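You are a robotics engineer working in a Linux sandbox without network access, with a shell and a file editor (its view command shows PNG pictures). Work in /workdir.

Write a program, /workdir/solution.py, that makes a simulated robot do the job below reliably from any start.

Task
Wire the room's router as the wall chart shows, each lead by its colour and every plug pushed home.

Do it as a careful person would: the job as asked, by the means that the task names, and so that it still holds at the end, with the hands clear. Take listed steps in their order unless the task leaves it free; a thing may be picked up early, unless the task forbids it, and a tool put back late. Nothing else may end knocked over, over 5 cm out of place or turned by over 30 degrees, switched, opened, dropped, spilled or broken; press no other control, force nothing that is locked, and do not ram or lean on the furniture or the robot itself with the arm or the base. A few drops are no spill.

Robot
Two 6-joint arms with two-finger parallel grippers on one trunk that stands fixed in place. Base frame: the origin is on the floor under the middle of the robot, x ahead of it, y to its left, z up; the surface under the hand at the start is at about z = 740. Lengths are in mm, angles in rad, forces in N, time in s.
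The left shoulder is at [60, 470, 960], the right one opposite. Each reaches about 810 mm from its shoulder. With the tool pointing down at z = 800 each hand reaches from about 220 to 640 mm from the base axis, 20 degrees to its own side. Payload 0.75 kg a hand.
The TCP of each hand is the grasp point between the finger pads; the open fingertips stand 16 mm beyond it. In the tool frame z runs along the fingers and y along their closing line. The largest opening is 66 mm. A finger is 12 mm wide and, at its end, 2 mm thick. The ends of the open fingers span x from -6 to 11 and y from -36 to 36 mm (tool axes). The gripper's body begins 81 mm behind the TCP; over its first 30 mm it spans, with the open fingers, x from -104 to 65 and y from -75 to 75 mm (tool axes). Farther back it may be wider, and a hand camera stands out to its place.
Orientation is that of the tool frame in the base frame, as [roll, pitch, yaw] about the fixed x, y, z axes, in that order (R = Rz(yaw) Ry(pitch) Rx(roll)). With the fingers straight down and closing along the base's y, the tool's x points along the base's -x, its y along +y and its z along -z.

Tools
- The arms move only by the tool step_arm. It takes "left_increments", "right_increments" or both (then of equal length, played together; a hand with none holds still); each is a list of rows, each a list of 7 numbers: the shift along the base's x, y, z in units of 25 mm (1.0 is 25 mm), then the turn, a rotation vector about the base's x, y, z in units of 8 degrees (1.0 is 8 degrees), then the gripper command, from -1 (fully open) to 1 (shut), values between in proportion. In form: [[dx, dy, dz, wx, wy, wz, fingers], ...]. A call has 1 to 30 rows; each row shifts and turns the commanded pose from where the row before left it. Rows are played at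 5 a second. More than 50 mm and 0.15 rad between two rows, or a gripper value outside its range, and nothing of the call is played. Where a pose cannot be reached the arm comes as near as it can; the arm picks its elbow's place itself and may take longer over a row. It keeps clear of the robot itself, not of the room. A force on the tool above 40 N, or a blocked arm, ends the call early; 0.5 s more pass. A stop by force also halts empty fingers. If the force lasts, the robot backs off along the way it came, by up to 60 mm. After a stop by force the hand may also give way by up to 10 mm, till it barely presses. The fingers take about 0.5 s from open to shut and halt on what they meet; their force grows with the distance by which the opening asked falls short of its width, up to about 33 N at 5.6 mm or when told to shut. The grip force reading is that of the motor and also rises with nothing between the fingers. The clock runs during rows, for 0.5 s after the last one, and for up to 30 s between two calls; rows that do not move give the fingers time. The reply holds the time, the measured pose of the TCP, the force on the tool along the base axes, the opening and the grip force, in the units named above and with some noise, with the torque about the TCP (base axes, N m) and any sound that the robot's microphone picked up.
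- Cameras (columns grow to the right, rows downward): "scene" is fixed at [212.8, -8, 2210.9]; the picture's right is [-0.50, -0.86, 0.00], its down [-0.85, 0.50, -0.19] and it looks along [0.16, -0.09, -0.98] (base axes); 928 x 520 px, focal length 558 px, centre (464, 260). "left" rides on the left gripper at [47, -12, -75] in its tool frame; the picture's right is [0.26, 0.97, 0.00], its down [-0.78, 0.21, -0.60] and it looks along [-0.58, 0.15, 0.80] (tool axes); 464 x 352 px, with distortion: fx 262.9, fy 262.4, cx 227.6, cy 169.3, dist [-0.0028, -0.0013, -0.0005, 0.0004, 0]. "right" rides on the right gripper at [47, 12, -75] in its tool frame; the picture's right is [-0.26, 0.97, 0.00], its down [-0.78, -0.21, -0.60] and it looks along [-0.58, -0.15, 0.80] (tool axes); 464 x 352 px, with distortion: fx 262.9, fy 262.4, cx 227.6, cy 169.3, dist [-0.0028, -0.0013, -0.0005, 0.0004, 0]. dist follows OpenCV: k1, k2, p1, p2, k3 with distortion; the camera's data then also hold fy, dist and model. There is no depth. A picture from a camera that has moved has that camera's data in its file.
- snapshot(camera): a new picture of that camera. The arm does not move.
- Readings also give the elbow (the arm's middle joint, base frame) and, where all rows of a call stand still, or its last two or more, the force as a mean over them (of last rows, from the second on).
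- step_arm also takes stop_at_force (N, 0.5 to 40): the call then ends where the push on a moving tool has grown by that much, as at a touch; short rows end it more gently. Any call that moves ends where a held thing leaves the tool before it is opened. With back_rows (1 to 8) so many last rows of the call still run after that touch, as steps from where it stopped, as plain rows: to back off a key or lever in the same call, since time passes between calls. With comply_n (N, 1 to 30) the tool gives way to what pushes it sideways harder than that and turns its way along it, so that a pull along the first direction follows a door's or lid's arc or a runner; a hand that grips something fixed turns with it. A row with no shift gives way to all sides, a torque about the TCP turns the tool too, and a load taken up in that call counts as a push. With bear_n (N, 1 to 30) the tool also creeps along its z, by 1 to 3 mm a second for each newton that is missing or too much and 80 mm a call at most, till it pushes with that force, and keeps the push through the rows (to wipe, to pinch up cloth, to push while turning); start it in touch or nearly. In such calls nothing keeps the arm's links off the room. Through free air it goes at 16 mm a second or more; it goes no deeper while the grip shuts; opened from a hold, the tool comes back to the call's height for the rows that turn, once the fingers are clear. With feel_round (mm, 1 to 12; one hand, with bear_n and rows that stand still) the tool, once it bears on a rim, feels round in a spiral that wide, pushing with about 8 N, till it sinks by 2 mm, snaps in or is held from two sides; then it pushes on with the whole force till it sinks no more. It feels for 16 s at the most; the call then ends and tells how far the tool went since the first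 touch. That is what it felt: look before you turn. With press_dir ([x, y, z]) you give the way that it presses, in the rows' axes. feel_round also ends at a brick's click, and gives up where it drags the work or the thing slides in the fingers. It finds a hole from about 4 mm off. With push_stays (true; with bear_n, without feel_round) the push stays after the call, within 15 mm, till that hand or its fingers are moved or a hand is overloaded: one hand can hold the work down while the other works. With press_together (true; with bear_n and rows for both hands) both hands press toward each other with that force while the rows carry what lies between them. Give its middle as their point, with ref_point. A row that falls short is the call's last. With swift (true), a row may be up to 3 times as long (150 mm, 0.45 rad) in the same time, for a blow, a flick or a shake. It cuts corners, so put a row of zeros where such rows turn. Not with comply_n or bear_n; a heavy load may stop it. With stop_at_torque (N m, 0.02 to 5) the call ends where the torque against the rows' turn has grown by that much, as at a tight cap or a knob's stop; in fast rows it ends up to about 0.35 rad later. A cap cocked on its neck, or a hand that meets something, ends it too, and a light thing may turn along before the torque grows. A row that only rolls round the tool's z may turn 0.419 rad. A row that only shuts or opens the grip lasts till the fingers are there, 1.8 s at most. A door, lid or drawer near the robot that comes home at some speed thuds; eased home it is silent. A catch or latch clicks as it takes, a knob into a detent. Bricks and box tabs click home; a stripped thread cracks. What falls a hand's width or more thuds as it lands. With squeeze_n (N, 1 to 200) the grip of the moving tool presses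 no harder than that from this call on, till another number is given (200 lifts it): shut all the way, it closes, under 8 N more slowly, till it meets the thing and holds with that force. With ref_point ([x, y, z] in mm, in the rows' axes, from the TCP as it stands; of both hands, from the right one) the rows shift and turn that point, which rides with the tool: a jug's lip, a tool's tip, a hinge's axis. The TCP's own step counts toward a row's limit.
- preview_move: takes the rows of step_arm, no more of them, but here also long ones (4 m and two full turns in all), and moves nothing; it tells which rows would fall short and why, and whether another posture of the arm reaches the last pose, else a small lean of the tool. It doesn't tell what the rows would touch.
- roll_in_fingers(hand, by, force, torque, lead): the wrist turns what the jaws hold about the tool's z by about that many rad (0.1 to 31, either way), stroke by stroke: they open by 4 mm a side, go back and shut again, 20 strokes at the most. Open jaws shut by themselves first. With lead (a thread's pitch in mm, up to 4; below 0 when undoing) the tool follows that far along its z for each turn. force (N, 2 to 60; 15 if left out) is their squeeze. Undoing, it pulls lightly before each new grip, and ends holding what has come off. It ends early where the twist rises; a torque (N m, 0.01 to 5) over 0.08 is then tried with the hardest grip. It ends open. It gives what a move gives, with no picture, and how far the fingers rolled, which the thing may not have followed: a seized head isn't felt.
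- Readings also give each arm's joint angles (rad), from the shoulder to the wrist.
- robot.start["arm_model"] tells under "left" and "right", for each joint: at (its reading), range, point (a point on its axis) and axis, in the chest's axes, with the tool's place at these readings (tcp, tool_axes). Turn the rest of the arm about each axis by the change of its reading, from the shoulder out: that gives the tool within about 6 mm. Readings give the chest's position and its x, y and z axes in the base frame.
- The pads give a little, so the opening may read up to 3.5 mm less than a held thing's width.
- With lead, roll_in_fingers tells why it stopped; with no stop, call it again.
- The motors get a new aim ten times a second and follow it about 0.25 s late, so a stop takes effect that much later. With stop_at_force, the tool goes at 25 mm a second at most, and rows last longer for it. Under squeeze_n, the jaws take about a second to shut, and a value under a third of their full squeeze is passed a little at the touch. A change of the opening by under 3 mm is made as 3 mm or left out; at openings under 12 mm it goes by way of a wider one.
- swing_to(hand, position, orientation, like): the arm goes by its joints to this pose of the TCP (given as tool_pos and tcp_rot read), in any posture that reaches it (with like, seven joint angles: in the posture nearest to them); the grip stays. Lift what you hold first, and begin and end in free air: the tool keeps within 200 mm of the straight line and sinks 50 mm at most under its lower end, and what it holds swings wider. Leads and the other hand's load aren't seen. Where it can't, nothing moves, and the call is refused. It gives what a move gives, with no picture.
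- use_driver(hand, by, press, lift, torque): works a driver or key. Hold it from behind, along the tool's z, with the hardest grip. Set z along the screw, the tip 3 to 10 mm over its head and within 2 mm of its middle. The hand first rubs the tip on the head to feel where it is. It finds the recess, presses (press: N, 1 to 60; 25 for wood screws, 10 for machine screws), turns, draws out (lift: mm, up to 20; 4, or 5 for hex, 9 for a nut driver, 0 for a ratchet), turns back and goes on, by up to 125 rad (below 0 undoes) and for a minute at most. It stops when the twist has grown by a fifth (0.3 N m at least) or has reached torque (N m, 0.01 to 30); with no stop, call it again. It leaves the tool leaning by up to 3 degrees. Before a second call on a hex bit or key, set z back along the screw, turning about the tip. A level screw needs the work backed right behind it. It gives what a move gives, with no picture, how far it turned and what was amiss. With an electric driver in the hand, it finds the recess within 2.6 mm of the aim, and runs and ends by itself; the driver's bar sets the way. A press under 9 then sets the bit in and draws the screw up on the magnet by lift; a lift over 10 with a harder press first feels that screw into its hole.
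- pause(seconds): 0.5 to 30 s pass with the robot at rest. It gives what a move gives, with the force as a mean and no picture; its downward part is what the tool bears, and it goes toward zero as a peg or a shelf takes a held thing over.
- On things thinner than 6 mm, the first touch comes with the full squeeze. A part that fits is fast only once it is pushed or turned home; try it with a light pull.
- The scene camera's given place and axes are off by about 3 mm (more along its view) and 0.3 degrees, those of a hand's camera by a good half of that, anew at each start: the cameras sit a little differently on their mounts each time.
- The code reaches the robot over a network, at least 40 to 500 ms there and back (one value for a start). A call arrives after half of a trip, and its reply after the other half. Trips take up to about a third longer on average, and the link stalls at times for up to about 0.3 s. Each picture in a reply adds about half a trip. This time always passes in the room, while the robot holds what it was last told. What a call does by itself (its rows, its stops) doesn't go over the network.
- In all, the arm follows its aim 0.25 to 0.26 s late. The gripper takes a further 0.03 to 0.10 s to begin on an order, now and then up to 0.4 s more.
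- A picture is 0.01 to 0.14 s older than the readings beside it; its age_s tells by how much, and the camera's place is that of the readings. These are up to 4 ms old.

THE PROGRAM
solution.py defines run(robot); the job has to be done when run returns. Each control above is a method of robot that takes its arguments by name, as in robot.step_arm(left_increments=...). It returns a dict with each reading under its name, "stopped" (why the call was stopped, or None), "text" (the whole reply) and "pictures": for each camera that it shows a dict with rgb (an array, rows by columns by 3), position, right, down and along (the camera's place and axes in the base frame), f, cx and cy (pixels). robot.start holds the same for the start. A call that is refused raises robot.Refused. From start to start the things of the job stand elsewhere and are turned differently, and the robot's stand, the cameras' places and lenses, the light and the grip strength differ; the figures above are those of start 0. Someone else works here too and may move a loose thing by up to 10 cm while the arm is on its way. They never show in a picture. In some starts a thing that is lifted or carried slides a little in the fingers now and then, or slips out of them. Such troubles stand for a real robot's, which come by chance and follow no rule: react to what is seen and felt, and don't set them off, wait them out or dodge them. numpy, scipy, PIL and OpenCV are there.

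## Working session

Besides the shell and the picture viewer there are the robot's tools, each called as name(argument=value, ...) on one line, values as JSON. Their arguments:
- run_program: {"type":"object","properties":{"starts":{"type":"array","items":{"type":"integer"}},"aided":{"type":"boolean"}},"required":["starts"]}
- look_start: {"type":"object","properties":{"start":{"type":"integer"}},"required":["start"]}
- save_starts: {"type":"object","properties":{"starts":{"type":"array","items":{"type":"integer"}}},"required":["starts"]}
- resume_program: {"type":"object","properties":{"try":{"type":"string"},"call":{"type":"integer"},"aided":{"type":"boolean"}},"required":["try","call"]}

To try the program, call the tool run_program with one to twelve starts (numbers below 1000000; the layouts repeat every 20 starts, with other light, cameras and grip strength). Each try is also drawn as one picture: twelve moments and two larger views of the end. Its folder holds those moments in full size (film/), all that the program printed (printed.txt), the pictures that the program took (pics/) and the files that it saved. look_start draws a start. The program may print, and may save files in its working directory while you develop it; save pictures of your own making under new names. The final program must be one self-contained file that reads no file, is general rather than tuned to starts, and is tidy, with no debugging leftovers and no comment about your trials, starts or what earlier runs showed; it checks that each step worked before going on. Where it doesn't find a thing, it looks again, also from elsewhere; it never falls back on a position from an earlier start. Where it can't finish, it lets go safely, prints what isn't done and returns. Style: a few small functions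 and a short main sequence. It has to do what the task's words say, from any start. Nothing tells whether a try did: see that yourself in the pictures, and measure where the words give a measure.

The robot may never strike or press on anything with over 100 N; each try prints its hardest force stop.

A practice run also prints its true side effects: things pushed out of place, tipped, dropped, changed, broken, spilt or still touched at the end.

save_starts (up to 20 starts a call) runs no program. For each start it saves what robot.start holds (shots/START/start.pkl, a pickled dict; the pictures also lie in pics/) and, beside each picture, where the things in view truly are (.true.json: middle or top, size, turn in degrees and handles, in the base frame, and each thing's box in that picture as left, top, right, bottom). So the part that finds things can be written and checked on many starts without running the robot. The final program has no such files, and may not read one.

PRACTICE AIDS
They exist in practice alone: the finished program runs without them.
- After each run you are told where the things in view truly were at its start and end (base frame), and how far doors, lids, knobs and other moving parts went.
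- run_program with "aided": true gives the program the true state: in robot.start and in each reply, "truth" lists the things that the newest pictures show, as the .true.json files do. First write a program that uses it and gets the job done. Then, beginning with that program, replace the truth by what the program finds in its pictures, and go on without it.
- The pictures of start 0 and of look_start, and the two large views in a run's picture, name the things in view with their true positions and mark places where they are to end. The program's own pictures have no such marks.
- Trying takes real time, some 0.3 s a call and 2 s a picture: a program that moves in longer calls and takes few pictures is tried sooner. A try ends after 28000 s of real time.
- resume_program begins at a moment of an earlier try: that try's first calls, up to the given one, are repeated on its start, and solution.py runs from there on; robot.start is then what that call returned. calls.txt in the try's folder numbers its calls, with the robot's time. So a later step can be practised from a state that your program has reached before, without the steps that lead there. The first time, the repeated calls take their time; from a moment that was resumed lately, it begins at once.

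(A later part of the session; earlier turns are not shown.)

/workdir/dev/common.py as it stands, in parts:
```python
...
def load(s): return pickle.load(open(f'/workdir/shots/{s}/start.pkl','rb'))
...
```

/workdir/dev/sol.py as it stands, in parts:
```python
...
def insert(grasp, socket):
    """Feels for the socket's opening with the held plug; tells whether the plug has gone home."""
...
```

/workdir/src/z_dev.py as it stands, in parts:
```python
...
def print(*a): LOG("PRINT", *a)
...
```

```bash
cd /workdir; cat src/p6.py src/p7.py src/z_dev.py dev/build.sh
```

```text
# ---------------------------------------------------------------- looking over the table

TABLE = grid(np.array([-125, (TABLE_LEFT + TABLE_RIGHT) / 2, 3.0]), Y, X, (TABLE_LEFT - TABLE_RIGHT) / 2, 165, 2)


def home_of(colour, socket):
    return np.array([-shape_of(colour).half_length, socket.y, SOCKET_HEIGHT])


def rest(arm):
    """Lifts the hand out of the way, to its own side."""
    place = np.array([360, 360 * SIDE[arm.hand], 960]) - arm.calibration.origin
    if np.linalg.norm(arm.pose()[0] - place) > 30:
        arm.move(place, tool_axes(0, 5), pace=40, within=20)


def find_bearings(arm):
    """Looks at the devices from several places until the arm knows where it stands."""
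    views = []
    for y, height in ((200, 1000), (60, 1000), (20, 940), (330, 980), (130, 920)):
        arm.move(np.array([400, y * SIDE[arm.hand], height]) - arm.calibration.origin, tool_axes(0, 30), pace=40)
        views.append(arm.picture())
        if len(views) > 1 and sight_fingertips(views) and any(find_row(view) for view in views[::-1]):
            break
    else:
        return False
    for view in views:
        sight_labels(view)
    for wanted, tilt in ((80, 25), (300, 12)):
        socket = min(SOCKETS, key=lambda s: abs(s.y + arm.calibration.origin[1] - wanted * SIDE[arm.hand]))
        arm.move(np.array([-90, socket.y, 85]), tool_axes(0, tilt), pace=40)
        arm.look()
    return True


class Workplace:
    """The two arms, of which one works at a time, and what is known to be plugged in."""

    def __init__(self, robot):
        self.arms = {hand: Arm(robot, hand) for hand in SIDE}
        self.wiring = {}  # colour: its two sockets, the left one first
        self.plugged = {}  # socket: colour
        self.last_seen = {colour: [] for colour in COLOURS}  # the y of each loose plug

    def use(self, arm):
        for other in self.arms.values():
            if other is not arm:
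                rest(other)
        return arm

    def side_of(self, y):
        """The arm on whose side of the robot this y lies."""
        return self.arms["left" if y + self.arms["left"].calibration.origin[1] > 0 else "right"]

    def hidden(self):
        """The bodies of the plugs that are home."""
        return [home_of(colour, socket) + box((-26, -11, -10), (16, 11, 10)) for socket, colour in self.plugged.items()]

    def survey(self, low, high, tilt=0, beside=()):
        """Views of the table from y = low to high, except from where the given ones were taken."""
        low, high = max(low - 10, TABLE_RIGHT + 40), min(high + 10, TABLE_LEFT - 40)
        stops = np.linspace(low, high, 1 + int(np.ceil((high - low) / 125)))
        stops = [y for y in stops if all(abs(view.pose()[0][1] - y) > 55 for view in beside)]
        views = []
        for arm in sorted(self.arms.values(), key=lambda a: SIDE[a.hand] * a.pose()[0][1]):
            own = [y for y in stops if self.side_of(y) is arm]
            for y in sorted(own, key=lambda y: SIDE[arm.hand] * y):
                self.use(arm).move(np.array([-175 + 4 * tilt, y, 200]), tool_axes(0, tilt), pace=45, within=20)
                views.append(arm.look())
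        return views


class Clutter:
    """How much of the table is taken up by each lead, as far as the views show it."""

    def __init__(self, views, hidden):
        total, seen = {colour: 0 for colour in COLOURS}, 0
        for view in views:
            visible = view.sample(table_pixels(view, hidden), TABLE)
            seen = seen + visible
            for colour, tint in colour_maps(view).items():
                tint = view.sample(tint, TABLE)
                if colour == "black":
                    tint = np.clip(cv2.morphologyEx(tint * visible, cv2.MORPH_TOPHAT, np.ones((11, 11))) * 3 - 1.2, 0, 1)
                total[colour] = total[colour] + tint * visible
        self.maps = {colour: total[colour] / np.maximum(seen, 0.5) for colour in COLOURS}
        self.maps["black"] *= 1 - cv2.dilate(np.max([self.maps[c] for c in COLOURS if c != "black"], axis=0), None)
        self.unseen = (seen < 0.5).astype(np.float32)

    def share(self, but, place, heading, half_length, half_width):
        """The share of a rectangle that leads of other colours cover; what was not seen counts a little."""
        taken = np.max([self.maps[c] for c in COLOURS if c != but] + [0.1 * self.unseen], axis=0)
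        along, across, _ = turn(2, np.radians(heading)).T
        cells = (grid(place, across, along, half_width, half_length, 2) - TABLE[0, 0])[..., 1::-1] / 2
        return float(cv2.remap(taken, cells.astype(np.float32), None, cv2.INTER_LINEAR).mean())
# ---------------------------------------------------------------- planning

End = namedtuple("End", "plug socket goal anchor side")  # goal: a y; anchor: the other plug's place; side: 1 if left

SPAN = 320  # the farthest that the two plugs of a lead are laid apart
TILTS = (20, 25, 15, 30, 10, 35, 5, 40, 0, -10)
ANYWHERE = (TABLE_RIGHT + 45, TABLE_LEFT - 45)


def strain(end, spot):
    """By how much the lead would be too taut, or crossed, with this end at the spot."""
    return max(distance(spot, end.anchor) - SPAN, 0) + max(50 - end.side * (spot[1] - end.anchor[1]), 0)


def grasps(arm, plug, clutter, alongs):
    """Ways to take the plug, those first whose fingers come down clear of other leads."""
    nose = turn(2, np.radians(plug.heading))[:, 0]
    crowd = {a: clutter.share(plug.colour, plug.place + a * nose, plug.heading, 8, 18) for a in alongs}
    ways = [Grasp(arm, plug, along, tilt) for along in sorted(alongs, key=lambda a: crowd[a] + 0.01 * alongs.index(a))
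            for tilt in TILTS]
    return [grasp for grasp in ways if grasp.can_take()]


def plan_insertion(place, ends, clutter):
    """A grasp that takes a loose plug straight to its socket."""
    for end in ends:
        home = home_of(end.plug.colour, end.socket)
        if end.goal == end.socket.y and strain(end, home) == 0:
            for grasp in grasps(place.side_of(end.goal), end.plug, clutter, (-3, -8, 2)):
                if all(grasp.can_hold_at(home + offset) for offset in (0 * X, -45 * X, 50 * Z - 45 * X)):
                    return grasp, end.socket
    return None


def plan_carry(place, ends, clutter):
    """The grasp, free spot and heading that bring one plug nearest to its goal without straining the lead."""
    def cost(end, spot):
        arm = place.side_of(end.goal)
        beyond = SIDE[arm.hand] * (spot[1] + arm.calibration.origin[1]) < 5 + 0.4 * (spot[0] + 150)
        return abs(spot[1] - end.goal) + 0.2 * abs(spot[0] + 90) + 150 * (beyond and abs(spot[1] - end.goal) > 40)

    options = []
    for end in ends:
        now = cost(end, end.plug.place) + 60 * (strain(end, end.goal * Y) == 0)
        for spot in grid(np.array([-110, sum(ANYWHERE) / 2, LYING_HEIGHT]), Y, X, np.ptp(ANYWHERE) / 2, 50, 10).reshape(-1, 3):
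            heading = np.clip(0.15 * (spot[1] - end.plug.place[1]), -30, 30)
            if strain(end, spot) < 30:
                crowd = clutter.share(end.plug.colour, spot, heading, 30, 20)
                options.append((cost(end, spot) + 1200 * crowd + 10 * strain(end, spot) - now, end, spot, heading))
    able = {(end.side, arm): grasps(arm, end.plug, clutter, (-3, -8, 2)) or grasps(arm, end.plug, clutter, (-20, -32))
            for end in ends for arm in place.arms.values()}
    for _, end, spot, heading in sorted(options, key=lambda option: option[0]):
        for arm in sorted(place.arms.values(), key=lambda arm: arm is not place.side_of(spot[1])):
            if SIDE[arm.hand] * (spot[1] + arm.calibration.origin[1]) > -110:
                for grasp in able[end.side, arm]:
                    if grasp.can_hold_at(spot, heading) and grasp.can_hold_at(spot + CARRY_HEIGHT * Z, heading):
                        return grasp, spot, heading
    raise Setback(f"the {ends[0].plug.colour} lead lies out of reach")


def bare_spot(grasp, socket, clutter):
    """The freest spot before a socket where the held plug can be set down."""
    spots = grid(np.array([-85, socket.y, LYING_HEIGHT]), Y, X, 30, 40, 10).reshape(-1, 3)
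    return min([spot for spot in spots if grasp.can_hold_at(spot)] or [spots[len(spots) // 2]],
               key=lambda spot: 1500 * clutter.share(grasp.colour, spot, 0, 30, 14) + distance(spot, [-60, socket.y, 0]))


def locate(place, colour, count):
    """So many loose plugs of a lead, from left to right, and the views that were taken."""
    views, plugs, around = [], [], place.last_seen[colour]
    searches = [(min(around), max(around), 0)] if around else []
    for search in searches + [(*ANYWHERE, tilt) for tilt in (0, -15, 8)]:
        new = place.survey(*search)
        views += new
        plugs = distinct(plugs + [plug for view in new for plug in find_plugs(view, [colour], place.hidden())])
        LOG("seen", len(new), [(p.place[:2].round(), p.heading, round(p.score, 2)) for p in plugs])
        if len(plugs) >= count and plugs[count - 1].score > 0.68:
            break
    if len(plugs) < count:
        raise Setback(f"a {colour} plug is not to be seen")
    return sorted(plugs[:count], key=lambda plug: -plug.place[1]), views


def loose_ends(place, colour, plugs, stretch):
    """The ends of a lead that are not yet plugged in or, if their socket is outside the stretch, laid within it."""
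    sockets = place.wiring[colour]
    loose = dict(zip([socket for socket in sockets if socket not in place.plugged], plugs))
    ends = []
    for socket, other, side in zip(sockets, sockets[::-1], (1, -1)):
        if socket in loose:
            goal = float(np.clip(socket.y, stretch[0] + 35 * (1 + side), stretch[1] - 35 * (1 - side)))
            anchor = loose[other].place if other in loose else home_of(colour, other)
            ends.append(End(loose[socket], socket, goal, anchor, side))
    waiting = [end.goal != end.socket.y and stretch[0] - 35 < end.plug.place[1] < stretch[1] + 25 for end in ends]
    return [] if all(waiting) else ends


# ---------------------------------------------------------------- the job

def plug_in(place, grasp, socket, clutter):
    """Puts the held plug home. One that lay on other leads, or misses the socket, is first settled in the grip."""
    spot = bare_spot(grasp, socket, clutter)
    askew = clutter.share(grasp.colour, grasp.plug.place, grasp.plug.heading, 28, 13)
    LOG("askew", round(askew, 3), spot)
    carry(grasp, spot)
    for attempt in range(2):
        if attempt or askew > 0.04:
            settle(grasp, spot)
        if insert(grasp, socket):
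            place.plugged[socket] = grasp.colour
            return let_go(grasp.arm)
    raise Setback(f"the {grasp.colour} plug does not find the {socket.word} socket of the {socket.device}")


def advance(place, colour, stretch):
    """Moves one plug of a lead; tells whether there was one to move."""
    free = [socket for socket in place.wiring[colour] if socket not in place.plugged]
    if not free:
        return False
    plugs, views = locate(place, colour, len(free))
    place.last_seen[colour] = [plug.place[1] for plug in plugs]
    ends = loose_ends(place, colour, plugs, stretch)
    if not ends:
        return False
    wanted = [np.clip(end.goal, end.anchor[1] - SPAN, end.anchor[1] + SPAN) for end in ends] + place.last_seen[colour]
    clutter = Clutter(views + place.survey(min(wanted), max(wanted), beside=views), place.hidden())
    grasp, *goal = plan_insertion(place, ends, clutter) or plan_carry(place, ends, clutter)
    LOG("PLAN", colour, grasp.arm.hand, grasp.plug.place[:2], grasp.plug.heading, grasp.along, grasp.tilt, "->", goal)
    place.use(grasp.arm)
    pick(grasp, place.hidden())
    place.last_seen[colour].remove(grasp.plug.place[1])
    if isinstance(goal[0], Socket):
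        plug_in(place, grasp, *goal, clutter)
    else:
        place.last_seen[colour].append(goal[0][1])
        carry(grasp, *goal)
        come_down(grasp, *goal)
        let_go(grasp.arm)
    return True


def recover(arm):
    """Lays down whatever the hand holds, clear of the devices, and lifts the hand."""
    arm.relax()
    here, axes = arm.pose()
    if arm.opening == 0 and arm.width > 1:
        spot = np.array([min(here[0], -85), here[1], here[2]])
        arm.move(spot, axes, pace=10)
        arm.move(np.r_[spot[:2], 7 - (axes @ PAD)[2]], axes, pace=8, within=5)
    if arm.opening < OPEN:
        let_go(arm)


def walk(place, colour, stretch=ANYWHERE):
    """Walks a lead over the table, a plug at a time, and plugs in the ends whose sockets are within the stretch."""
    for _ in range(14):
        try:
            if not advance(place, colour, stretch):
                return
        except Setback as setback:
            print(setback)
            for arm in place.arms.values():
                recover(arm)


def order_of_work(place):
    """Leads and stretches, in an order in which no lead has to come out from under another.

    Leads that must cross to the right wait at the far left until those of the left half lie beside them.
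    """
    plugs = distinct([plug for view in place.survey(*ANYWHERE) for plug in find_plugs(view, COLOURS)])
    way = {}
    for colour, sockets in place.wiring.items():
        place.last_seen[colour] = [plug.place[1] for plug in plugs if plug.colour == colour][:2]
        way[colour] = np.mean([socket.y for socket in sockets]) - np.mean(place.last_seen[colour] or [0])
    leads = sorted(place.wiring, key=lambda colour: abs(way[colour]))
    left = [colour for colour in leads if place.wiring[colour][0].y > 0]
    right = [colour for colour in leads if colour not in left]
    crossing = [colour for colour in right if way[colour] < -200]
    steps = [(colour, (285, ANYWHERE[1])) for colour in crossing] + [(colour, (-10, 216)) for colour in left if crossing]
    return steps + [(colour, ANYWHERE) for colour in (right + left if crossing else left + right)]


def run(robot):
    place = Workplace(robot)
    for arm in place.arms.values():
        if not find_bearings(place.use(arm)):
            return print("not done: the devices were not found")
        LOG(arm.hand, arm.calibration.origin, np.degrees(arm.calibration.offsets), arm.calibration.mount_shift)
    place.wiring = {c: (SOCKETS[a], SOCKETS[b]) for c, a, b in (("blue", 0, 2), ("green", 4, 6), ("black", 1, 3), ("yellow", 5, 7))}
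    for colour, stretch in order_of_work(place):
        LOG("WALK", colour, stretch)
        walk(place, colour, stretch)
    for arm in place.arms.values():
        rest(arm)
import pickle, traceback
np.set_printoptions(precision=1, suppress=True, linewidth=200, legacy="1.25")
_L = []; _T = []
def LOG(*a):
    _T.append(f"[{_R.n} {_R.t:.0f}] " + " ".join(str(x) for x in a).replace("array", ""))
class _Stop(BaseException): pass
class _Proxy:
    n = 0; t = 0
    def __init__(s, robot): s.robot = robot; s.start = robot.start; s.Refused = robot.Refused
    def __getattr__(s, name):
        def call(**kw):
            if s.n > 1500: raise _Stop()
            r = getattr(s.robot, name)(**kw); s.n += 1
            s.t = float(r["text"].split("time: ")[1].split()[0]) if "time: " in r["text"] else s.t
            k = {a: b for a, b in r.items() if a != "pictures"}
            if r.get("pictures"): k["pictures"] = {h: dict(p, rgb=None) for h, p in r["pictures"].items()}
            k["call"] = (name, kw); k["cal"] = {h: c.values.copy() for h, c in _C.items()}; k["white"] = {h: c.white for h, c in _C.items()}; _L.append(k)
            ex = [l for l in r["text"].split("\n") if not any(l.startswith(q) for q in ("left", "right", "time", "chest", "taken", "stops so far")) or "reach" in l]
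            if ex: LOG("TEXT", ex)
            return r
        return call
_C = {}
_ci = Calibration.__init__
def _init(s, hand, start): _ci(s, hand, start); _C[hand] = s
Calibration.__init__ = _init
_print = print
def print(*a): LOG("PRINT", *a)
_run = run
def run(robot):
    global _R
    _R = _Proxy(robot)
    try: _run(_R)
    except BaseException: LOG("EXC", traceback.format_exc())
    open("log.txt", "w").write("\n".join(_T) + "\n"); pickle.dump(_L, open("log.pkl", "wb"))
    pickle.dump({k: ({h: dict(p, rgb=None) for h, p in v.items()} if k == "pictures" else v) for k, v in robot.start.items()}, open("st.pkl", "wb"))
    _print("snaps", sum("pushed" in l and "snap" in l for l in _T), "pokes", sum("] poke" in l for l in _T), "plans", sum("PLAN" in l for l in _T), "prints", sum("PRINT" in l for l in _T), "exc", sum("EXC" in l for l in _T), "calls", _R.n)
#!/bin/sh
cd /workdir; python - <<'P'
import glob
s='\n\n'.join(open(f).read() for f in sorted(glob.glob('src/p*.py')))
open('dev/sol.py','w').write(s+'\ndef LOG(*a,**k): pass\n')
open('solution.py','w').write(s+'\n\n'+open('src/z_dev.py').read())
P
python -c "import sys; sys.path.insert(0,'/workdir'); import solution"
```

```bash
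cd /workdir; grep -v -e '   push' -e '   creep' -e '   down' -e seen runs/012_start3/log.txt | cut -c1-220; cat dev/rl.py dev/held.py
```

```text
[9 13] left [523.  -63.3 740.5] [ 0.1 -0.2  0.2  0.4  1.4 -0.9] [-1.1 -1.   2.9]
[18 26] right [526.9 -63.2 742.2] [-0.7 -0.3 -0.2  2.3  0.5  1.9] [-2.9  0.2  1.1]
[35 46] WALK green (285, 410)
[39 60] WALK black (-10, 216)
[48 78] PLAN black left [-146.7  116.4] 8 -3 20 -> [Socket(device='power supply', word='DC', y=215)]
[50 81] watch [-3.  -0.6  0. ] -1.5 0.75 0.91
[55 89] took 12.5 [-0.6  0.  13.9]
[55 89] askew 0.0 [-65. 215.   7.]
[60 98] held [ 1.6 -0.3  0. ] 0.46 label [ 0.   0.  -0.3]
[68 106] poke [0. 0. 0.] [ 0.  -1.1 -0.9] depth 1.1
[77 118] poke [0.  0.2 0.2] [-0.  -1.4 -0.5] depth 1.2
[87 130] poke [0.  0.2 0.2] [-0.  -1.2 -0.5] depth 0.6
[96 141] poke [0.  0.2 0.5] [-0.4 -1.2  0.5] depth 0.6
[106 154] poke [0.  0.2 0.5] [ 1.9 -1.2  0.3] depth 2.8
[110 158] TEXT ['heard: snap']
[111 159] pushed 20 [ 7.   0.5 -0.2] [-25.2   6.2   3.9] ['heard: snap']
[120 173] PLAN black right [-127.    -3.7] -42 -3 20 -> [Socket(device='router', word='DC', y=28)]
[122 178] watch [-0.8  0.4  0. ] 0.0 0.91 0.9
[129 190] took 12.5 [-1.1  0.  13.5]
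[129 190] askew 0.0 [-65.  28.   7.]
[135 200] held [ 1.1 -0.1  0. ] 0.73 label [ 0.  -0.   0.1]
[141 207] poke [0. 0. 0.] [1.2 4.1 1.6] depth 1.7
[151 220] poke [ 0.   0.  -0.5] [ 1.4  0.2 -0.4] depth 3.9
[155 225] TEXT ['heard: snap']
[156 226] pushed 20 [9.4 0.1 0.5] [-28.1  -9.3   4. ] ['heard: snap']
[160 235] WALK blue (-10, 216)
[171 251] PLAN blue right [-97.6 -96.3] -8 -3 20 -> [([-90. ,  97.5,   7. ]), 29.06750136852264]
[174 258] watch [-0.5 -0.   0. ] 0.0 0.85 0.91
[179 266] took 15.0 [-1.2 -0.  13.5]
[199 297] PLAN blue right [-111.5 -210.8] -40 -3 20 -> [([-70. ,  47.5,   7. ]), 30.0]
[202 306] watch [-0.2 -0.1  0. ] 0.0 0.88 0.9
[207 314] took 15.0 [-0.9 -0.  13.9]
[226 349] PLAN blue left [-91.4  97.1] 22 -3 20 -> [([-160. ,  227.5,    7. ]), 19.560649065971372]
[228 352] watch [-1.  -0.1  0. ] 0.0 0.8 0.88
[234 362] took 15.0 [-4.4  0.  12.7]
[250 389] PLAN blue left [-74.1  55.2] 8 -3 20 -> [Socket(device='router', word='NET', y=84)]
[254 401] watch [-0.2 -0.2  0. ] 0.0 0.79 0.91
[259 409] took 15.0 [-1.6  0.  14.7]
[259 409] askew 0.046 [-65.  94.   7.]
[271 428] TEXT ["left hand out of reach, approached as far as the arm can: row 1 (row 1: the arm can't take that pose from this posture; short by 0.0 mm and 0.07 rad)"]
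[273 430] TEXT ['stopped in row 1 (left hand): the force on the tool passed its limit at 40 N (the readings are from after the stop); the commanded pose is now the measured one']
[273 430] PRINT the left arm was stopped: stopped in row 1 (left hand): the force on the tool passed its limit at 40 N (the readings are from after the stop); the commanded pose is now the measured one
[301 463] PLAN blue left [-79.4  92.4] 8 -3 20 -> [Socket(device='router', word='NET', y=84)]
[304 472] watch [-0.3  0.6  0. ] 0.0 0.8 0.83
[309 479] took 15.0 [-0.3  0.  15.2]
[309 479] askew 0.006 [-55.  74.   7.]
[315 488] held [0.8 0.8 0. ] 0.84 label [ 0.  -0.1  0.5]
[323 500] poke [0. 0. 0.] [ 1.3 -1.  -1.6] depth 4.7
[328 506] TEXT ['heard: snap']
[329 507] pushed 22 [12.6  2.1  0.7] [-31.5  13.2   5. ] ['heard: snap']
[332 514] TEXT ['left hand out of reach, approached as far as the arm can: row 5 (row 5: joint 2 at its end (1 is at the shoulder); short by 9.0 mm and 0.0 rad)']
[340 525] WALK yellow (-395, 410)
[351 540] PLAN yellow right [-122.9 -267.1] 16 -3 10 -> [Socket(device='router', word='TV', y=-84)]
[353 542] watch [-0.   0.7  0. ] 0.0 0.87 0.9
[358 550] took 14.7 [ 0.1 -0.  12.5]
[358 550] askew 0.01 [-65. -84.   7.]
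[365 563] held [ 1.8 -0.4  0. ] 0.82 label [0.  0.2 0.3]
[373 572] poke [0. 0. 0.] [ 1.5 -0.7 -1.1] depth 4.0
[377 576] TEXT ['heard: snap']
[378 577] pushed 20 [12.   0.3  0.5] [-25.9  -6.3   3.2] ['heard: snap']
[386 589] PLAN yellow right [ -88.2 -370.3] -48 -3 15 -> [Socket(device='TV receiver', word='TV', y=-360)]
[389 594] watch [-0.1  0.1  0. ] -1.5 0.86 0.87
[394 602] took 15.0 [-1.4 -0.  12.5]
[394 602] askew 0.0 [ -55. -360.    7.]
[399 611] held [ 1.  -0.6  0. ] 0.74 label [0.  0.  0.3]
[406 621] poke [0. 0. 0.] [ 0.1 -0.2 -3.5] depth 5.5
[414 627] pushed 26 [ 8.7 -0.5 -1.9] [-34.1  -2.    9.8] []
[423 639] poke [ 0.  0. -2.] [-1.1 -1.1 -4.2] depth 4.4
[433 653] poke [ 0.   0.  -1.8] [ 1.7 -1.2 -0.5] depth 3.0
[443 665] poke [ 0.   0.2 -1.2] [ 1.7 -1.5 -3.2] depth 4.6
[451 676] poke [ 0.   0.2 -1.2] [-3.4 -1.3 -4.5] depth 1.1
[462 688] poke [0.  0.2 0. ] [ 1.6  0.3 -0.1] depth 4.0
[469 694] TEXT ['heard: snap']
[470 695] pushed 26 [13.3 -1.1 -2.2] [-29.6  -0.6   3.2] ['heard: snap']
[474 702] WALK green (-395, 410)
[486 721] PLAN green left [-90.8 313.8] -28 -3 15 -> [([-90. , 107.5,   7. ]), -30.0]
[489 725] watch [ 1.2 -0.5  0. ] 0.0 0.86 0.85
[494 733] took 14.7 [-0.9  0.  13.3]
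[514 766] PLAN green left [-33.7 408.7] 32 -3 20 -> [([-90. , 157.5,   7. ]), -30.0]
[517 772] watch [-1.4  0.2  0. ] 0.0 0.84 0.86
[522 780] took 15.0 [-0.6  0.  14. ]
[541 816] PLAN green left [-92.1 108.6] -20 -3 35 -> [([-90. , -42.5,   7. ]), -22.668143752813336]
[544 822] watch [ 0.6 -0.6  0. ] -1.5 0.86 0.9
[549 830] took 14.7 [-1.   0.  15.8]
[568 864] PLAN green left [-79.9 154.4] 2 -3 20 -> [([-110. ,    7.5,    7. ]), -22.034686455130576]
[571 871] watch [-0.5  0.9  0. ] 1.5 0.87 0.9
[576 879] took 15.0 [-1.1  0.  13.4]
[596 912] PLAN green right [-94.1 -40.9] -8 -3 20 -> [Socket(device='access point', word='AP', y=-215)]
[598 916] watch [-1.1  0.6  0. ] 0.0 0.86 0.92
[603 924] took 15.0 [-0.5 -0.  13.4]
[603 924] askew 0.022 [ -65. -215.    7.]
[609 934] held [ 1.9 -0.4  0. ] 0.85 label [ 0.  -0.3  0.3]
[617 943] poke [0. 0. 0.] [ 1.8  0.5 -1.9] depth 1.8
[628 956] poke [ 0.   0.  -0.2] [ 1.8  0.5 -1.9] depth 2.0
[638 968] poke [ 0.   0.  -0.2] [ 1.8  0.4 -1.2] depth 6.3
[642 972] TEXT ['heard: snap']
[643 973] pushed 20 [11.8 -0.8  0.4] [-26.3  -4.    6.6] ['heard: snap']
[651 984] PLAN green right [-98.6   5.7] 34 -3 20 -> [Socket(device='router', word='AP', y=-28)]
[653 987] watch [-0.3  0.   0. ] 0.0 0.87 0.9
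[658 995] took 14.7 [-0.2  0.  15.5]
[658 995] askew 0.013 [-65. -28.   7.]
[663 1003] held [ 1.  -0.4  0. ] 0.86 label [ 0.  -0.2  0.1]
[669 1010] poke [0. 0. 0.] [0.  0.9 0.4] depth 4.8
[672 1014] TEXT ['heard: snap']
[673 1015] pushed 18 [13.9 -1.  -0.2] [-27.   -9.4   4.7] ['heard: snap']
[677 1022] WALK black (-395, 410)
[677 1022] WALK blue (-395, 410)
[686 1033] PLAN blue left [-156.1  234.2] 48 -3 20 -> [Socket(device='data outlet', word='NET', y=345)]
[688 1037] watch [-1.2 -0.4  0. ] 0.0 0.86 0.88
[695 1050] took 15.0 [-2.1 -0.  12.5]
[695 1050] askew 0.004 [-55. 345.   7.]
[700 1059] held [0.4 0.5 0. ] 0.75 label [ 0.   0.  -0.1]
[706 1066] poke [0. 0. 0.] [-0.1  0.2 -1.4] depth 6.2
[710 1070] TEXT ['heard: snap']
[711 1071] pushed 20 [13.3 -0.1  0.4] [-30.7   4.2   9.4] ['heard: snap']
# load a run: L = replies with pictures attached lazily
import sys,pickle,glob,os,json; sys.path.insert(0,'/workdir/dev')
from sol import *
np.set_printoptions(precision=1,suppress=True,linewidth=200)
class Run:
    def __init__(s,name):
        s.dir=f'/workdir/runs/{name}'; s.L=pickle.load(open(s.dir+'/log.pkl','rb'))
        fs=sorted((f for f in glob.glob(s.dir+'/pics/*.png') if not os.path.basename(f).startswith('000')),key=lambda f:int(os.path.basename(f).split('_')[0]))
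        idx=[i for i,r in enumerate(s.L) if r['call'][0]=='snapshot']
        s.files=dict(zip(idx,fs)); s.n=(len(idx),len(fs))
    def start(s):
        if os.path.exists(s.dir+'/st.pkl'): return pickle.load(open(s.dir+'/st.pkl','rb'))
        n=int(s.dir.split('start')[-1])
        return pickle.load(open(f'/workdir/shots/{n%20}/start.pkl','rb'))
    def cal(s,h,i):
        r=s.L[[k for k in s.files if h in s.L[k]['pictures']][0]]
        k=[k for k in s.files if h in s.L[k]['pictures']][0]
        st=dict(s.L[k-1]); st['pictures']=r['pictures']
        c=Calibration(h,st); c.values[:]=s.L[min(i+1,len(s.L)-1)]['cal'][h]
        if 'white' in s.L[0]: c.white=s.L[min(i+1,len(s.L)-1)]['white'][h]
        return c
    def view(s,i):
        h=list(s.L[i]['pictures'])[0]
        return View(s.cal(h,i),dict(s.L[i]['pictures'][h],rgb=cv2.imread(s.files[i])[...,::-1]))
def overlay(v,P,gain=True):
    im=np.ascontiguousarray(np.clip(v.rgb*220/np.percentile(v.rgb,97),0,255).astype(np.uint8))
    for p in P:
        for so in plug_solids(p.colour)[0]:
            cv2.polylines(im,[cv2.convexHull((v.project(p.place+so@turn(2,np.radians(p.heading)).T)*16).astype(np.int32))],True,(255,0,0),1,cv2.LINE_AA,4)
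    im=np.ascontiguousarray(im[::-1,::-1])
    for p in P: cv2.putText(im,'%.2f'%p.score,tuple((np.array([463,351])-v.project(p.place)+[12,0]).astype(int)),0,.45,(255,0,255),1)
    return im
def sheet(ims,cols,name='m.png',scale=1):
    H=max(i.shape[0] for i in ims);W=max(i.shape[1] for i in ims)
    M=np.zeros((-(-len(ims)//cols)*H,cols*W,3),np.uint8)
    for k,i in enumerate(ims): M[k//cols*H:k//cols*H+i.shape[0],k%cols*W:k%cols*W+i.shape[1]]=i
    if scale!=1: M=cv2.resize(M,None,fx=scale,fy=scale,interpolation=cv2.INTER_CUBIC if scale>1 else cv2.INTER_AREA)
    cv2.imwrite('/workdir/view/'+name,M[...,::-1])
import sys,pickle; sys.path.insert(0,'dev')
from sol import *
np.set_printoptions(precision=1,suppress=True,linewidth=200)
L=pickle.load(open(f'runs/{sys.argv[1]}/log.pkl','rb')); a,b=map(int,sys.argv[2:4])
for i,r in enumerate(L):
    if not a<=i<b or r['call'][0]!='step_arm': continue
    h='left' if 'left_increments' in r['call'][1] else 'right'
    if r[h+'_width']>20: continue
    v=r['cal'][h]; p,R,_=forward(h,inverse(h,*read_pose(r,h))+v[3:9]); p=p-v[:3]+[525.5,int(sys.argv[4]),740]
    P=[t for t in r['truth'] if 'plug' in t['name']]
    t=min(P,key=lambda t:np.linalg.norm(t['centre']-p))
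    print(i+1,h[0],t['name'][:5],t['centre'],'tilt',t['tilt'],'hd',t['yaw']+90,'in tool',R.T@(t['centre']-p),'w',r[h+'_width'],r[h+'_ft_force'])
```

```bash
cd /workdir; cat > dev/track.py <<'E'
import sys,pickle; sys.path.insert(0,'dev')
import numpy as np
np.set_printoptions(precision=1,suppress=True,linewidth=200)
L=pickle.load(open(f'runs/{sys.argv[1]}/log.pkl','rb')); a,b=map(int,sys.argv[2:4]); key=sys.argv[4]
last=None
for i,r in enumerate(L):
    if not a<=i<b: continue
    P=[t for t in r.get('truth',[]) if 'plug' in t['name'] and key in t['name']]
    s=' | '.join(f"{np.array(t['centre'])} t{t['tilt']:.0f} h{t['yaw']+90:.0f}" for t in P)
    h='left' if 'left_increments' in r['call'][1] else 'right'
    if s!=last: print(i+1,r['call'][0][:4],h[0],s, r.get(h+'_width'), r.get(h+'_ft_force'))
    last=s
E
python dev/track.py 012_start3 255 720 blue | head -90
```

```text
256 step l [367. 166. 747.] t90 h26 | [452. -10. 748.] t87 h8 27.8 [-3.4, 6.4, 2.5]
259 step l [367. 166. 747.] t90 h26 | [452. -10. 748.] t88 h7 15.0 [-6.0, 7.4, 1.7]
260 step l [367. 166. 747.] t90 h28 | [442.  -8. 807.] t104 h8 14.7 [0.9, -1.3, -3.4]
261 step l [367. 166. 747.] t90 h28 | [461.  29. 820.] t104 h0 14.7 [6.2, -7.5, -2.9]
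262 step l [367. 166. 747.] t90 h28 | [461.  32. 777.] t104 h0 14.7 [-1.5, 1.0, 2.5]
263 step l [367. 166. 747.] t90 h28 | [452.  32. 767.] t104 h0 14.7 [1.0, -1.3, 1.8]
264 step l [367. 166. 747.] t90 h28 | [455.  31. 754.] t104 h0 14.7 [-4.3, 5.0, 2.8]
265 step l [367. 166. 747.] t90 h28 | [460.  26. 751.] t105 h0 14.7 [-3.5, 4.5, 4.4]
266 step l [367. 166. 747.] t90 h28 | [461.  26. 751.] t105 h0 14.7 [4.6, -7.1, 7.7]
267 step l [367. 166. 747.] t90 h28 | [460.  29. 751.] t104 h0 14.7 [-3.7, 4.2, 4.0]
268 step l [367. 166. 747.] t90 h28 | [460.  28. 751.] t104 h0 14.7 [-4.5, 4.6, 8.6]
269 step l [367. 166. 747.] t90 h28 | [462.  28. 750.] t102 h0 14.7 [-1.0, -2.3, 15.2]
271 step l [367. 166. 747.] t90 h28 | [462.  28. 747.] t90 h4 19.8 [-1.8, 2.6, 0.6]
272 step l [367. 166. 747.] t90 h28 | [461.  32. 747.] t90 h7 20.8 [-4.9, 2.5, 18.7]
273 step l [367. 166. 747.] t90 h28 | [463.  31. 748.] t92 h-1 15.4 [-3.1, 2.5, 6.8]
274 step l [367. 166. 747.] t90 h28 | [464.  31. 748.] t91 h0 14.7 [-1.0, 1.3, -0.6]
275 step l [367. 166. 747.] t90 h28 | [455.  34. 747.] t91 h0 14.7 [5.1, -6.6, -1.1]
276 step l [367. 166. 747.] t90 h28 | [446.  30. 747.] t90 h-1 14.7 [4.7, -5.4, -3.7]
277 step l [367. 166. 747.] t90 h28 | [448.  27. 753.] t91 h-1 14.7 [0.9, -0.3, -3.5]
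278 step l [367. 166. 747.] t90 h28 | [447.  28. 747.] t89 h7 27.8 [4.0, -5.3, -3.0]
309 step l [367. 166. 747.] t90 h28 | [447.  28. 747.] t90 h7 15.0 [-0.9, 1.6, 3.2]
310 step l [367. 166. 747.] t90 h28 | [439.  30. 813.] t93 h8 14.7 [2.7, -3.8, -3.2]
311 step l [368. 166. 747.] t90 h29 | [472.   7. 820.] t93 h0 14.7 [-6.1, 6.8, 0.8]
312 step l [368. 167. 747.] t90 h31 | [467.  22. 772.] t92 h0 14.7 [1.0, -1.3, 1.8]
313 step l [368. 167. 747.] t90 h31 | [479.  22. 766.] t92 h0 14.7 [-5.5, 7.4, 1.1]
314 step l [368. 167. 747.] t90 h31 | [480.  20. 768.] t92 h0 14.7 [0.5, 0.1, -2.9]
316 step l [368. 167. 747.] t90 h31 | [488.  19. 771.] t93 h0 14.7 [-4.2, 5.2, 1.9]
317 step l [368. 167. 747.] t90 h31 | [493.  19. 769.] t93 h0 14.7 [-5.4, 7.3, 0.7]
318 step l [368. 167. 747.] t90 h31 | [495.  19. 767.] t92 h0 14.7 [-2.2, 3.5, 1.1]
319 step l [368. 167. 747.] t90 h31 | [497.  19. 767.] t92 h0 14.7 [5.7, -6.4, -2.5]
320 step l [368. 167. 747.] t90 h31 | [499.  18. 767.] t92 h0 14.7 [-7.0, 7.5, 1.6]
321 step l [368. 167. 747.] t90 h31 | [500.  19. 768.] t92 h0 14.7 [0.3, -1.7, -1.1]
322 step l [368. 167. 747.] t90 h31 | [501.  19. 767.] t92 h0 14.7 [-7.8, 5.9, 2.5]
323 step l [368. 167. 747.] t90 h31 | [503.  18. 767.] t92 h0 14.7 [-12.6, 8.4, 2.8]
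324 step l [368. 167. 747.] t90 h32 | [506.  19. 767.] t92 h0 14.7 [-13.2, 7.2, 1.9]
325 step l [368. 167. 747.] t90 h32 | [507.  19. 767.] t92 h0 14.7 [-19.9, 9.8, 3.0]
326 step l [368. 167. 747.] t90 h33 | [507.  18. 767.] t92 h1 14.7 [-21.5, 8.2, 4.9]
327 step l [368. 167. 747.] t90 h33 | [507.  18. 767.] t92 h0 14.7 [-23.5, 9.1, 5.2]
328 step l [369. 168. 747.] t90 h35 | [511.  19. 767.] t92 h0 14.7 [-19.1, 4.7, 1.7]
329 step l [369. 168. 747.] t90 h35 | [512.  19. 767.] t92 h0 14.7 [-31.5, 13.2, 5.0]
330 step l [369. 168. 747.] t90 h35 | [511.  18. 768.] t90 h3 14.7 [3.1, 16.7, 3.0]
331 step l [369. 170. 747.] t90 h44 | [509.  13. 767.] t92 h15 29.4 [-4.4, 19.1, 2.6]
332 step l [369. 170. 747.] t90 h45 | [505.  14. 767.] t93 h13 27.8 [-8.7, 14.3, 6.3]
497 step l [369. 170. 747.] t90 h45 | [505.  14. 767.] t93 h12 14.7 [-0.2, -0.2, 2.1]
499 step l [369. 170. 747.] t90 h46 | [505.  14. 767.] t93 h12 14.7 [-4.0, 4.1, 1.9]
500 step l [369. 170. 747.] t90 h47 | [505.  14. 767.] t93 h12 14.7 [-3.5, 5.2, 0.3]
528 step l [369. 170. 747.] t90 h46 | [505.  14. 767.] t93 h12 15.0 [3.5, -3.7, -3.5]
529 step l [370. 170. 747.] t90 h47 | [505.  14. 767.] t93 h12 15.0 [-0.4, -0.5, 4.4]
577 step l [370. 170. 747.] t90 h47 | [505.  14. 767.] t93 h11 15.0 [2.9, -3.0, -4.6]
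695 step l [368. 171. 748.] t91 h48 | [505.  14. 767.] t93 h11 15.0 [-2.0, 2.8, 0.6]
696 step l [359. 173. 817.] t92 h48 | [505.  14. 767.] t93 h11 14.7 [3.1, -5.2, -2.4]
697 step l [468. 280. 816.] t90 h0 | [505.  16. 767.] t93 h9 14.7 [1.4, -1.8, -1.9]
698 step l [470. 282. 771.] t91 h0 | [505.  16. 767.] t93 h7 14.7 [0.3, -0.6, 2.2]
699 step l [482. 278. 770.] t92 h0 | [505.  17. 767.] t93 h6 14.7 [-3.9, 2.1, 1.4]
701 step l [491. 279. 769.] t92 h0 | [505.  18. 767.] t93 h2 14.7 [-4.1, 2.4, 1.3]
702 step l [495. 280. 768.] t92 h0 | [505.  19. 766.] t94 h1 14.7 [-1.2, 1.2, 0.6]
703 step l [499. 280. 766.] t92 h0 | [505.  19. 766.] t94 h0 14.7 [-3.8, 1.3, 2.2]
704 step l [501. 279. 767.] t92 h0 | [505.  19. 766.] t94 h0 14.7 [-8.1, 4.4, 4.2]
705 step l [502. 279. 767.] t92 h0 | [505.  19. 766.] t94 h0 14.7 [-8.1, 2.0, 6.0]
706 step l [505. 280. 767.] t92 h0 | [505.  19. 766.] t94 h0 14.7 [-8.1, 0.9, 2.7]
707 step l [506. 280. 767.] t92 h0 | [505.  19. 766.] t94 h0 14.7 [-12.6, 1.6, 3.6]
708 step l [507. 280. 767.] t92 h0 | [505.  19. 766.] t94 h0 14.7 [-17.3, 3.4, 6.5]
709 step l [510. 280. 767.] t92 h0 | [505.  19. 766.] t94 h0 14.7 [-15.9, 1.5, 5.3]
710 step l [512. 280. 767.] t92 h0 | [505.  19. 766.] t94 h-1 14.7 [-22.5, 2.5, 8.2]
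713 step l [512. 280. 768.] t91 h0 | [505.  19. 766.] t94 h-1 27.8 [0.8, -1.0, -0.6]
```

```bash
cd /workdir; awk -F'[][ ]' '$2>=259 && $2<=335' runs/012_start3/log.txt | cut -c1-200; grep -v -e '   push' -e '   creep' -e '   down' -e seen runs/012_start15/log.txt | grep -e poke -e held -e pushed -e PLAN -e TEXT| cut -c1-200
```

```text
[259 409] took 15.0 [-1.6  0.  14.7]
[259 409] askew 0.046 [-65.  94.   7.]
[263 417]    down 26 [3.1 1.7 3. ] [ 1.  -1.3  1.8]
[264 418]    down 12 [3.5 1.  1.4] [-4.3  5.   2.8]
[267 422]    down 4 [-0.6 -0.8 -1.8] [-3.7  4.2  4. ]
[270 426]    down 0 [-3.  -1.9 -3.9] [-2.1  0.7 16.6]
[271 428] TEXT ["left hand out of reach, approached as far as the arm can: row 1 (row 1: the arm can't take that pose from this posture; short by 0.0 mm and 0.07 rad)"]
[273 430] TEXT ['stopped in row 1 (left hand): the force on the tool passed its limit at 40 N (the readings are from after the stop); the commanded pose is now the measured one']
[273 430] PRINT the left arm was stopped: stopped in row 1 (left hand): the force on the tool passed its limit at 40 N (the readings are from after the stop); the commanded pose is now the measured on
[285 444] seen 2 [(([-159.,  231.]), 28, 0.89)]
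[301 463] seen 8 [(([-159.,  231.]), 28, 0.89), (([-79.,  92.]), 8, 0.83)]
[301 463] PLAN blue left [-79.4  92.4] 8 -3 20 -> [Socket(device='router', word='NET', y=84)]
[304 472] watch [-0.3  0.6  0. ] 0.0 0.8 0.83
[305 474]    down 26 [1.7 0.8 0.1] [-3.6  4.5  1.2]
[306 475]    down 12 [-0.5 -1.1 -0.5] [-3.8  4.7  1.8]
[307 476]    down 4 [-0.8 -0.8 -0.8] [-3.8  4.8  1.8]
[308 478]    down 0 [-2.  -1.1 -0.9] [-1.4  1.6  2.1]
[309 479] took 15.0 [-0.3  0.  15.2]
[309 479] askew 0.006 [-55.  74.   7.]
[315 488] held [0.8 0.8 0. ] 0.84 label [ 0.  -0.1  0.5]
[318 493]    creep [-3.3 -0.  -1.4] [-2.2  3.5  1.1]
[319 494]    creep [-1.9  0.2 -1.9] [ 5.7 -6.4 -2.5]
[320 496]    creep [ 1.3 -1.  -1.6] [-7.   7.5  1.6]
[321 498]    creep [ 2.   0.3 -0.7] [ 0.3 -1.7 -1.1]
[322 499]    push 3 [1.8 1.4 0.6] [-7.8  5.9  2.5]
[323 500]    push 6 [3.4 1.  0.4] [-12.6   8.4   2.8]
[323 500] poke [0. 0. 0.] [ 1.3 -1.  -1.6] depth 4.7
[324 501]    push 9 [6.3 1.2 0.6] [-13.2   7.2   1.9]
[325 502]    push 12 [7.7 1.3 0.3] [-19.9   9.8   3. ]
[326 504]    push 15 [8.2 1.3 0.4] [-21.5   8.2   4.9]
[327 505]    push 18 [8.5 1.6 0.5] [-23.5   9.1   5.2]
[328 506] TEXT ['heard: snap']
[328 506]    push 20 [12.3  2.1  0.9] [-19.1   4.7   1.7]
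[329 507]    push 22 [12.6  2.1  0.7] [-31.5  13.2   5. ]
[329 507] pushed 22 [12.6  2.1  0.7] [-31.5  13.2   5. ] ['heard: snap']
[332 514] TEXT ['left hand out of reach, approached as far as the arm can: row 5 (row 5: joint 2 at its end (1 is at the shoulder); short by 9.0 mm and 0.0 rad)']
[50 82] PLAN black left [-110.1  177.6] 8 -3 20 -> [Socket(device='power supply', word='DC', y=215)]
[62 104] held [ 8.4 -0.6  0. ] 0.55 label [ 0.  -0.3  0.2]
[71 115] poke [0. 0. 0.] [ 1.6 -1.1 -0.4] depth 2.6
[80 127] poke [ 0.   0.2 -1.2] [ 0.9 -0.3 -2.9] depth 2.7
[90 141] poke [ 0.   0.2 -1. ] [ 1.1 -0.8 -2.1] depth 2.1
[99 152] poke [ 0.   0.5 -0.5] [ 1.  -1.3 -1.3] depth 2.7
[109 166] poke [ 0.   0.5 -0.5] [ 1.7 -1.1 -1. ] depth 2.8
[119 179] poke [ 0.   0.5 -0.5] [ 1.8 -0.8 -0.4] depth 3.5
[133 199] held [ 8.3 -0.3  0. ] 0.56 label [ 0.  -0.2  0. ]
[141 210] poke [0. 0. 0.] [ 1.5  1.1 -1.4] depth 4.3
[146 215] TEXT ['heard: snap']
[147 216] pushed 22 [10.5 -2.3  1.4] [-24.7   1.9   1.2] ['heard: snap']
[156 235] PLAN black right [-90.7  56.6] -18 -3 20 -> [Socket(device='router', word='DC', y=28)]
[172 264] held [ 6.5 -0.1  0. ] 0.61 label [ 0.  -0.   0.1]
[178 274] poke [0. 0. 0.] [-1.5 -0.2  0.3] depth 4.7
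[182 279] TEXT ['heard: snap']
[183 280] pushed 20 [13.9  1.2 -0.1] [-26.1  -7.8   0.8] ['heard: snap']
[198 305] PLAN blue right [-54.5 -76.5] -8 -3 20 -> [([-90. , 117.5,   7. ]), 29.096831520795824]
[227 356] PLAN blue right [ -67.9 -190.6] -34 -3 20 -> [([-70. ,  67.5,   7. ]), 30.0]
[253 408] PLAN blue left [-90.1 116.9] 28 -3 20 -> [([-160. ,  227.5,    7. ]), 16.597401369810104]
[278 452] PLAN blue left [-73.2  73. ] 12 -8 20 -> [Socket(device='router', word='NET', y=84)]
[295 485] held [0.6 0.4 0. ] 0.78 label [ 0.  -0.4 -0. ]
[301 493] poke [0. 0. 0.] [ 1.4 -0.5  0.3] depth 3.8
[305 498] TEXT ['heard: snap']
[306 500] pushed 20 [12.3 -0.3  0.4] [-21.7   1.7   3.8] ['heard: snap']
[323 526] PLAN yellow right [-100.2 -403. ] 16 -3 10 -> [Socket(device='TV receiver', word='TV', y=-360)]
[335 546] held [0.7 0.1 0. ] 0.72 label [ 0.   0.3 -0.1]
[343 558] poke [0. 0. 0.] [ 1.8 -0.2 -1.5] depth 5.7
[350 564] TEXT ['heard: snap']
[351 565] pushed 26 [12.5  0.2 -0.3] [-34.1   0.7   9.3] ['heard: snap']
[363 582] PLAN yellow right [-136.2 -287.1] 10 -3 10 -> [Socket(device='router', word='TV', y=-84)]
[378 607] held [ 2.2 -0.3  0. ] 0.79 label [0. 0. 0.]
[385 616] poke [0. 0. 0.] [ 0.5  1.1 -0.6] depth 4.9
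[389 620] TEXT ['heard: snap']
[390 621] pushed 20 [14.  -1.  -0.9] [-29.2  -7.    4.8] ['heard: snap']
[409 652] PLAN green left [-143.7  265.9] -6 -3 20 -> [([-140. ,   97.5,    7. ]), -25.25955544441938]
[438 700] PLAN green left [-129.2  378.4] 32 -3 20 -> [([-90. , 157.5,   7. ]), -30.0]
[467 752] PLAN green left [-138.7   99.5] -28 -3 35 -> [([-90. , -42.5,   7. ]), -21.302613930702208]
[494 801] PLAN green left [-81.2 155.7] 2 -3 20 -> [([-120. ,    7.5,    7. ]), -22.229723287224765]
[522 851] PLAN green right [-93.9 -40.9] -6 -3 20 -> [Socket(device='access point', word='AP', y=-215)]
[534 872] held [ 1.5 -0.4  0. ] 0.87 label [0.  0.  0.2]
[544 884] poke [0. 0. 0.] [ 2.   0.1 -1.4] depth 3.6
[549 888] TEXT ['heard: snap']
[550 890] pushed 22 [11.4 -0.1  0.1] [-22.3  -1.9  -0.3] ['heard: snap']
[558 901] PLAN green right [-105.8    8.6] 36 -3 20 -> [Socket(device='router', word='AP', y=-28)]
[570 922] held [ 1.5 -0.2  0. ] 0.87 label [ 0.  -0.1  0.3]
[578 932] poke [0. 0. 0.] [ 1.7  0.1 -1.2] depth 6.9
[582 937] TEXT ['heard: snap']
[583 938] pushed 20 [12.4  0.6  0.4] [-28.2  -6.5   4.1] ['heard: snap']
[596 957] PLAN blue left [-156.2  230.8] 38 -3 20 -> [Socket(device='data outlet', word='NET', y=345)]
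[608 978] held [-1.2 -0.2  0. ] 0.64 label [ 0.  -0.2  0.3]
[616 989] poke [0. 0. 0.] [-0.6 -0.5 -1.7] depth 0.3
[625 1001] poke [0.  0.  0.5] [-3.9  0.2 -1.8] depth -1.1
[636 1014] poke [0.  0.  1.2] [ 1.3 -0.7  0.3] depth 2.6
[640 1018] TEXT ['heard: snap']
[641 1020] pushed 20 [10.8 -0.1  0.1] [-26.    2.8   7.3] ['heard: snap']
```

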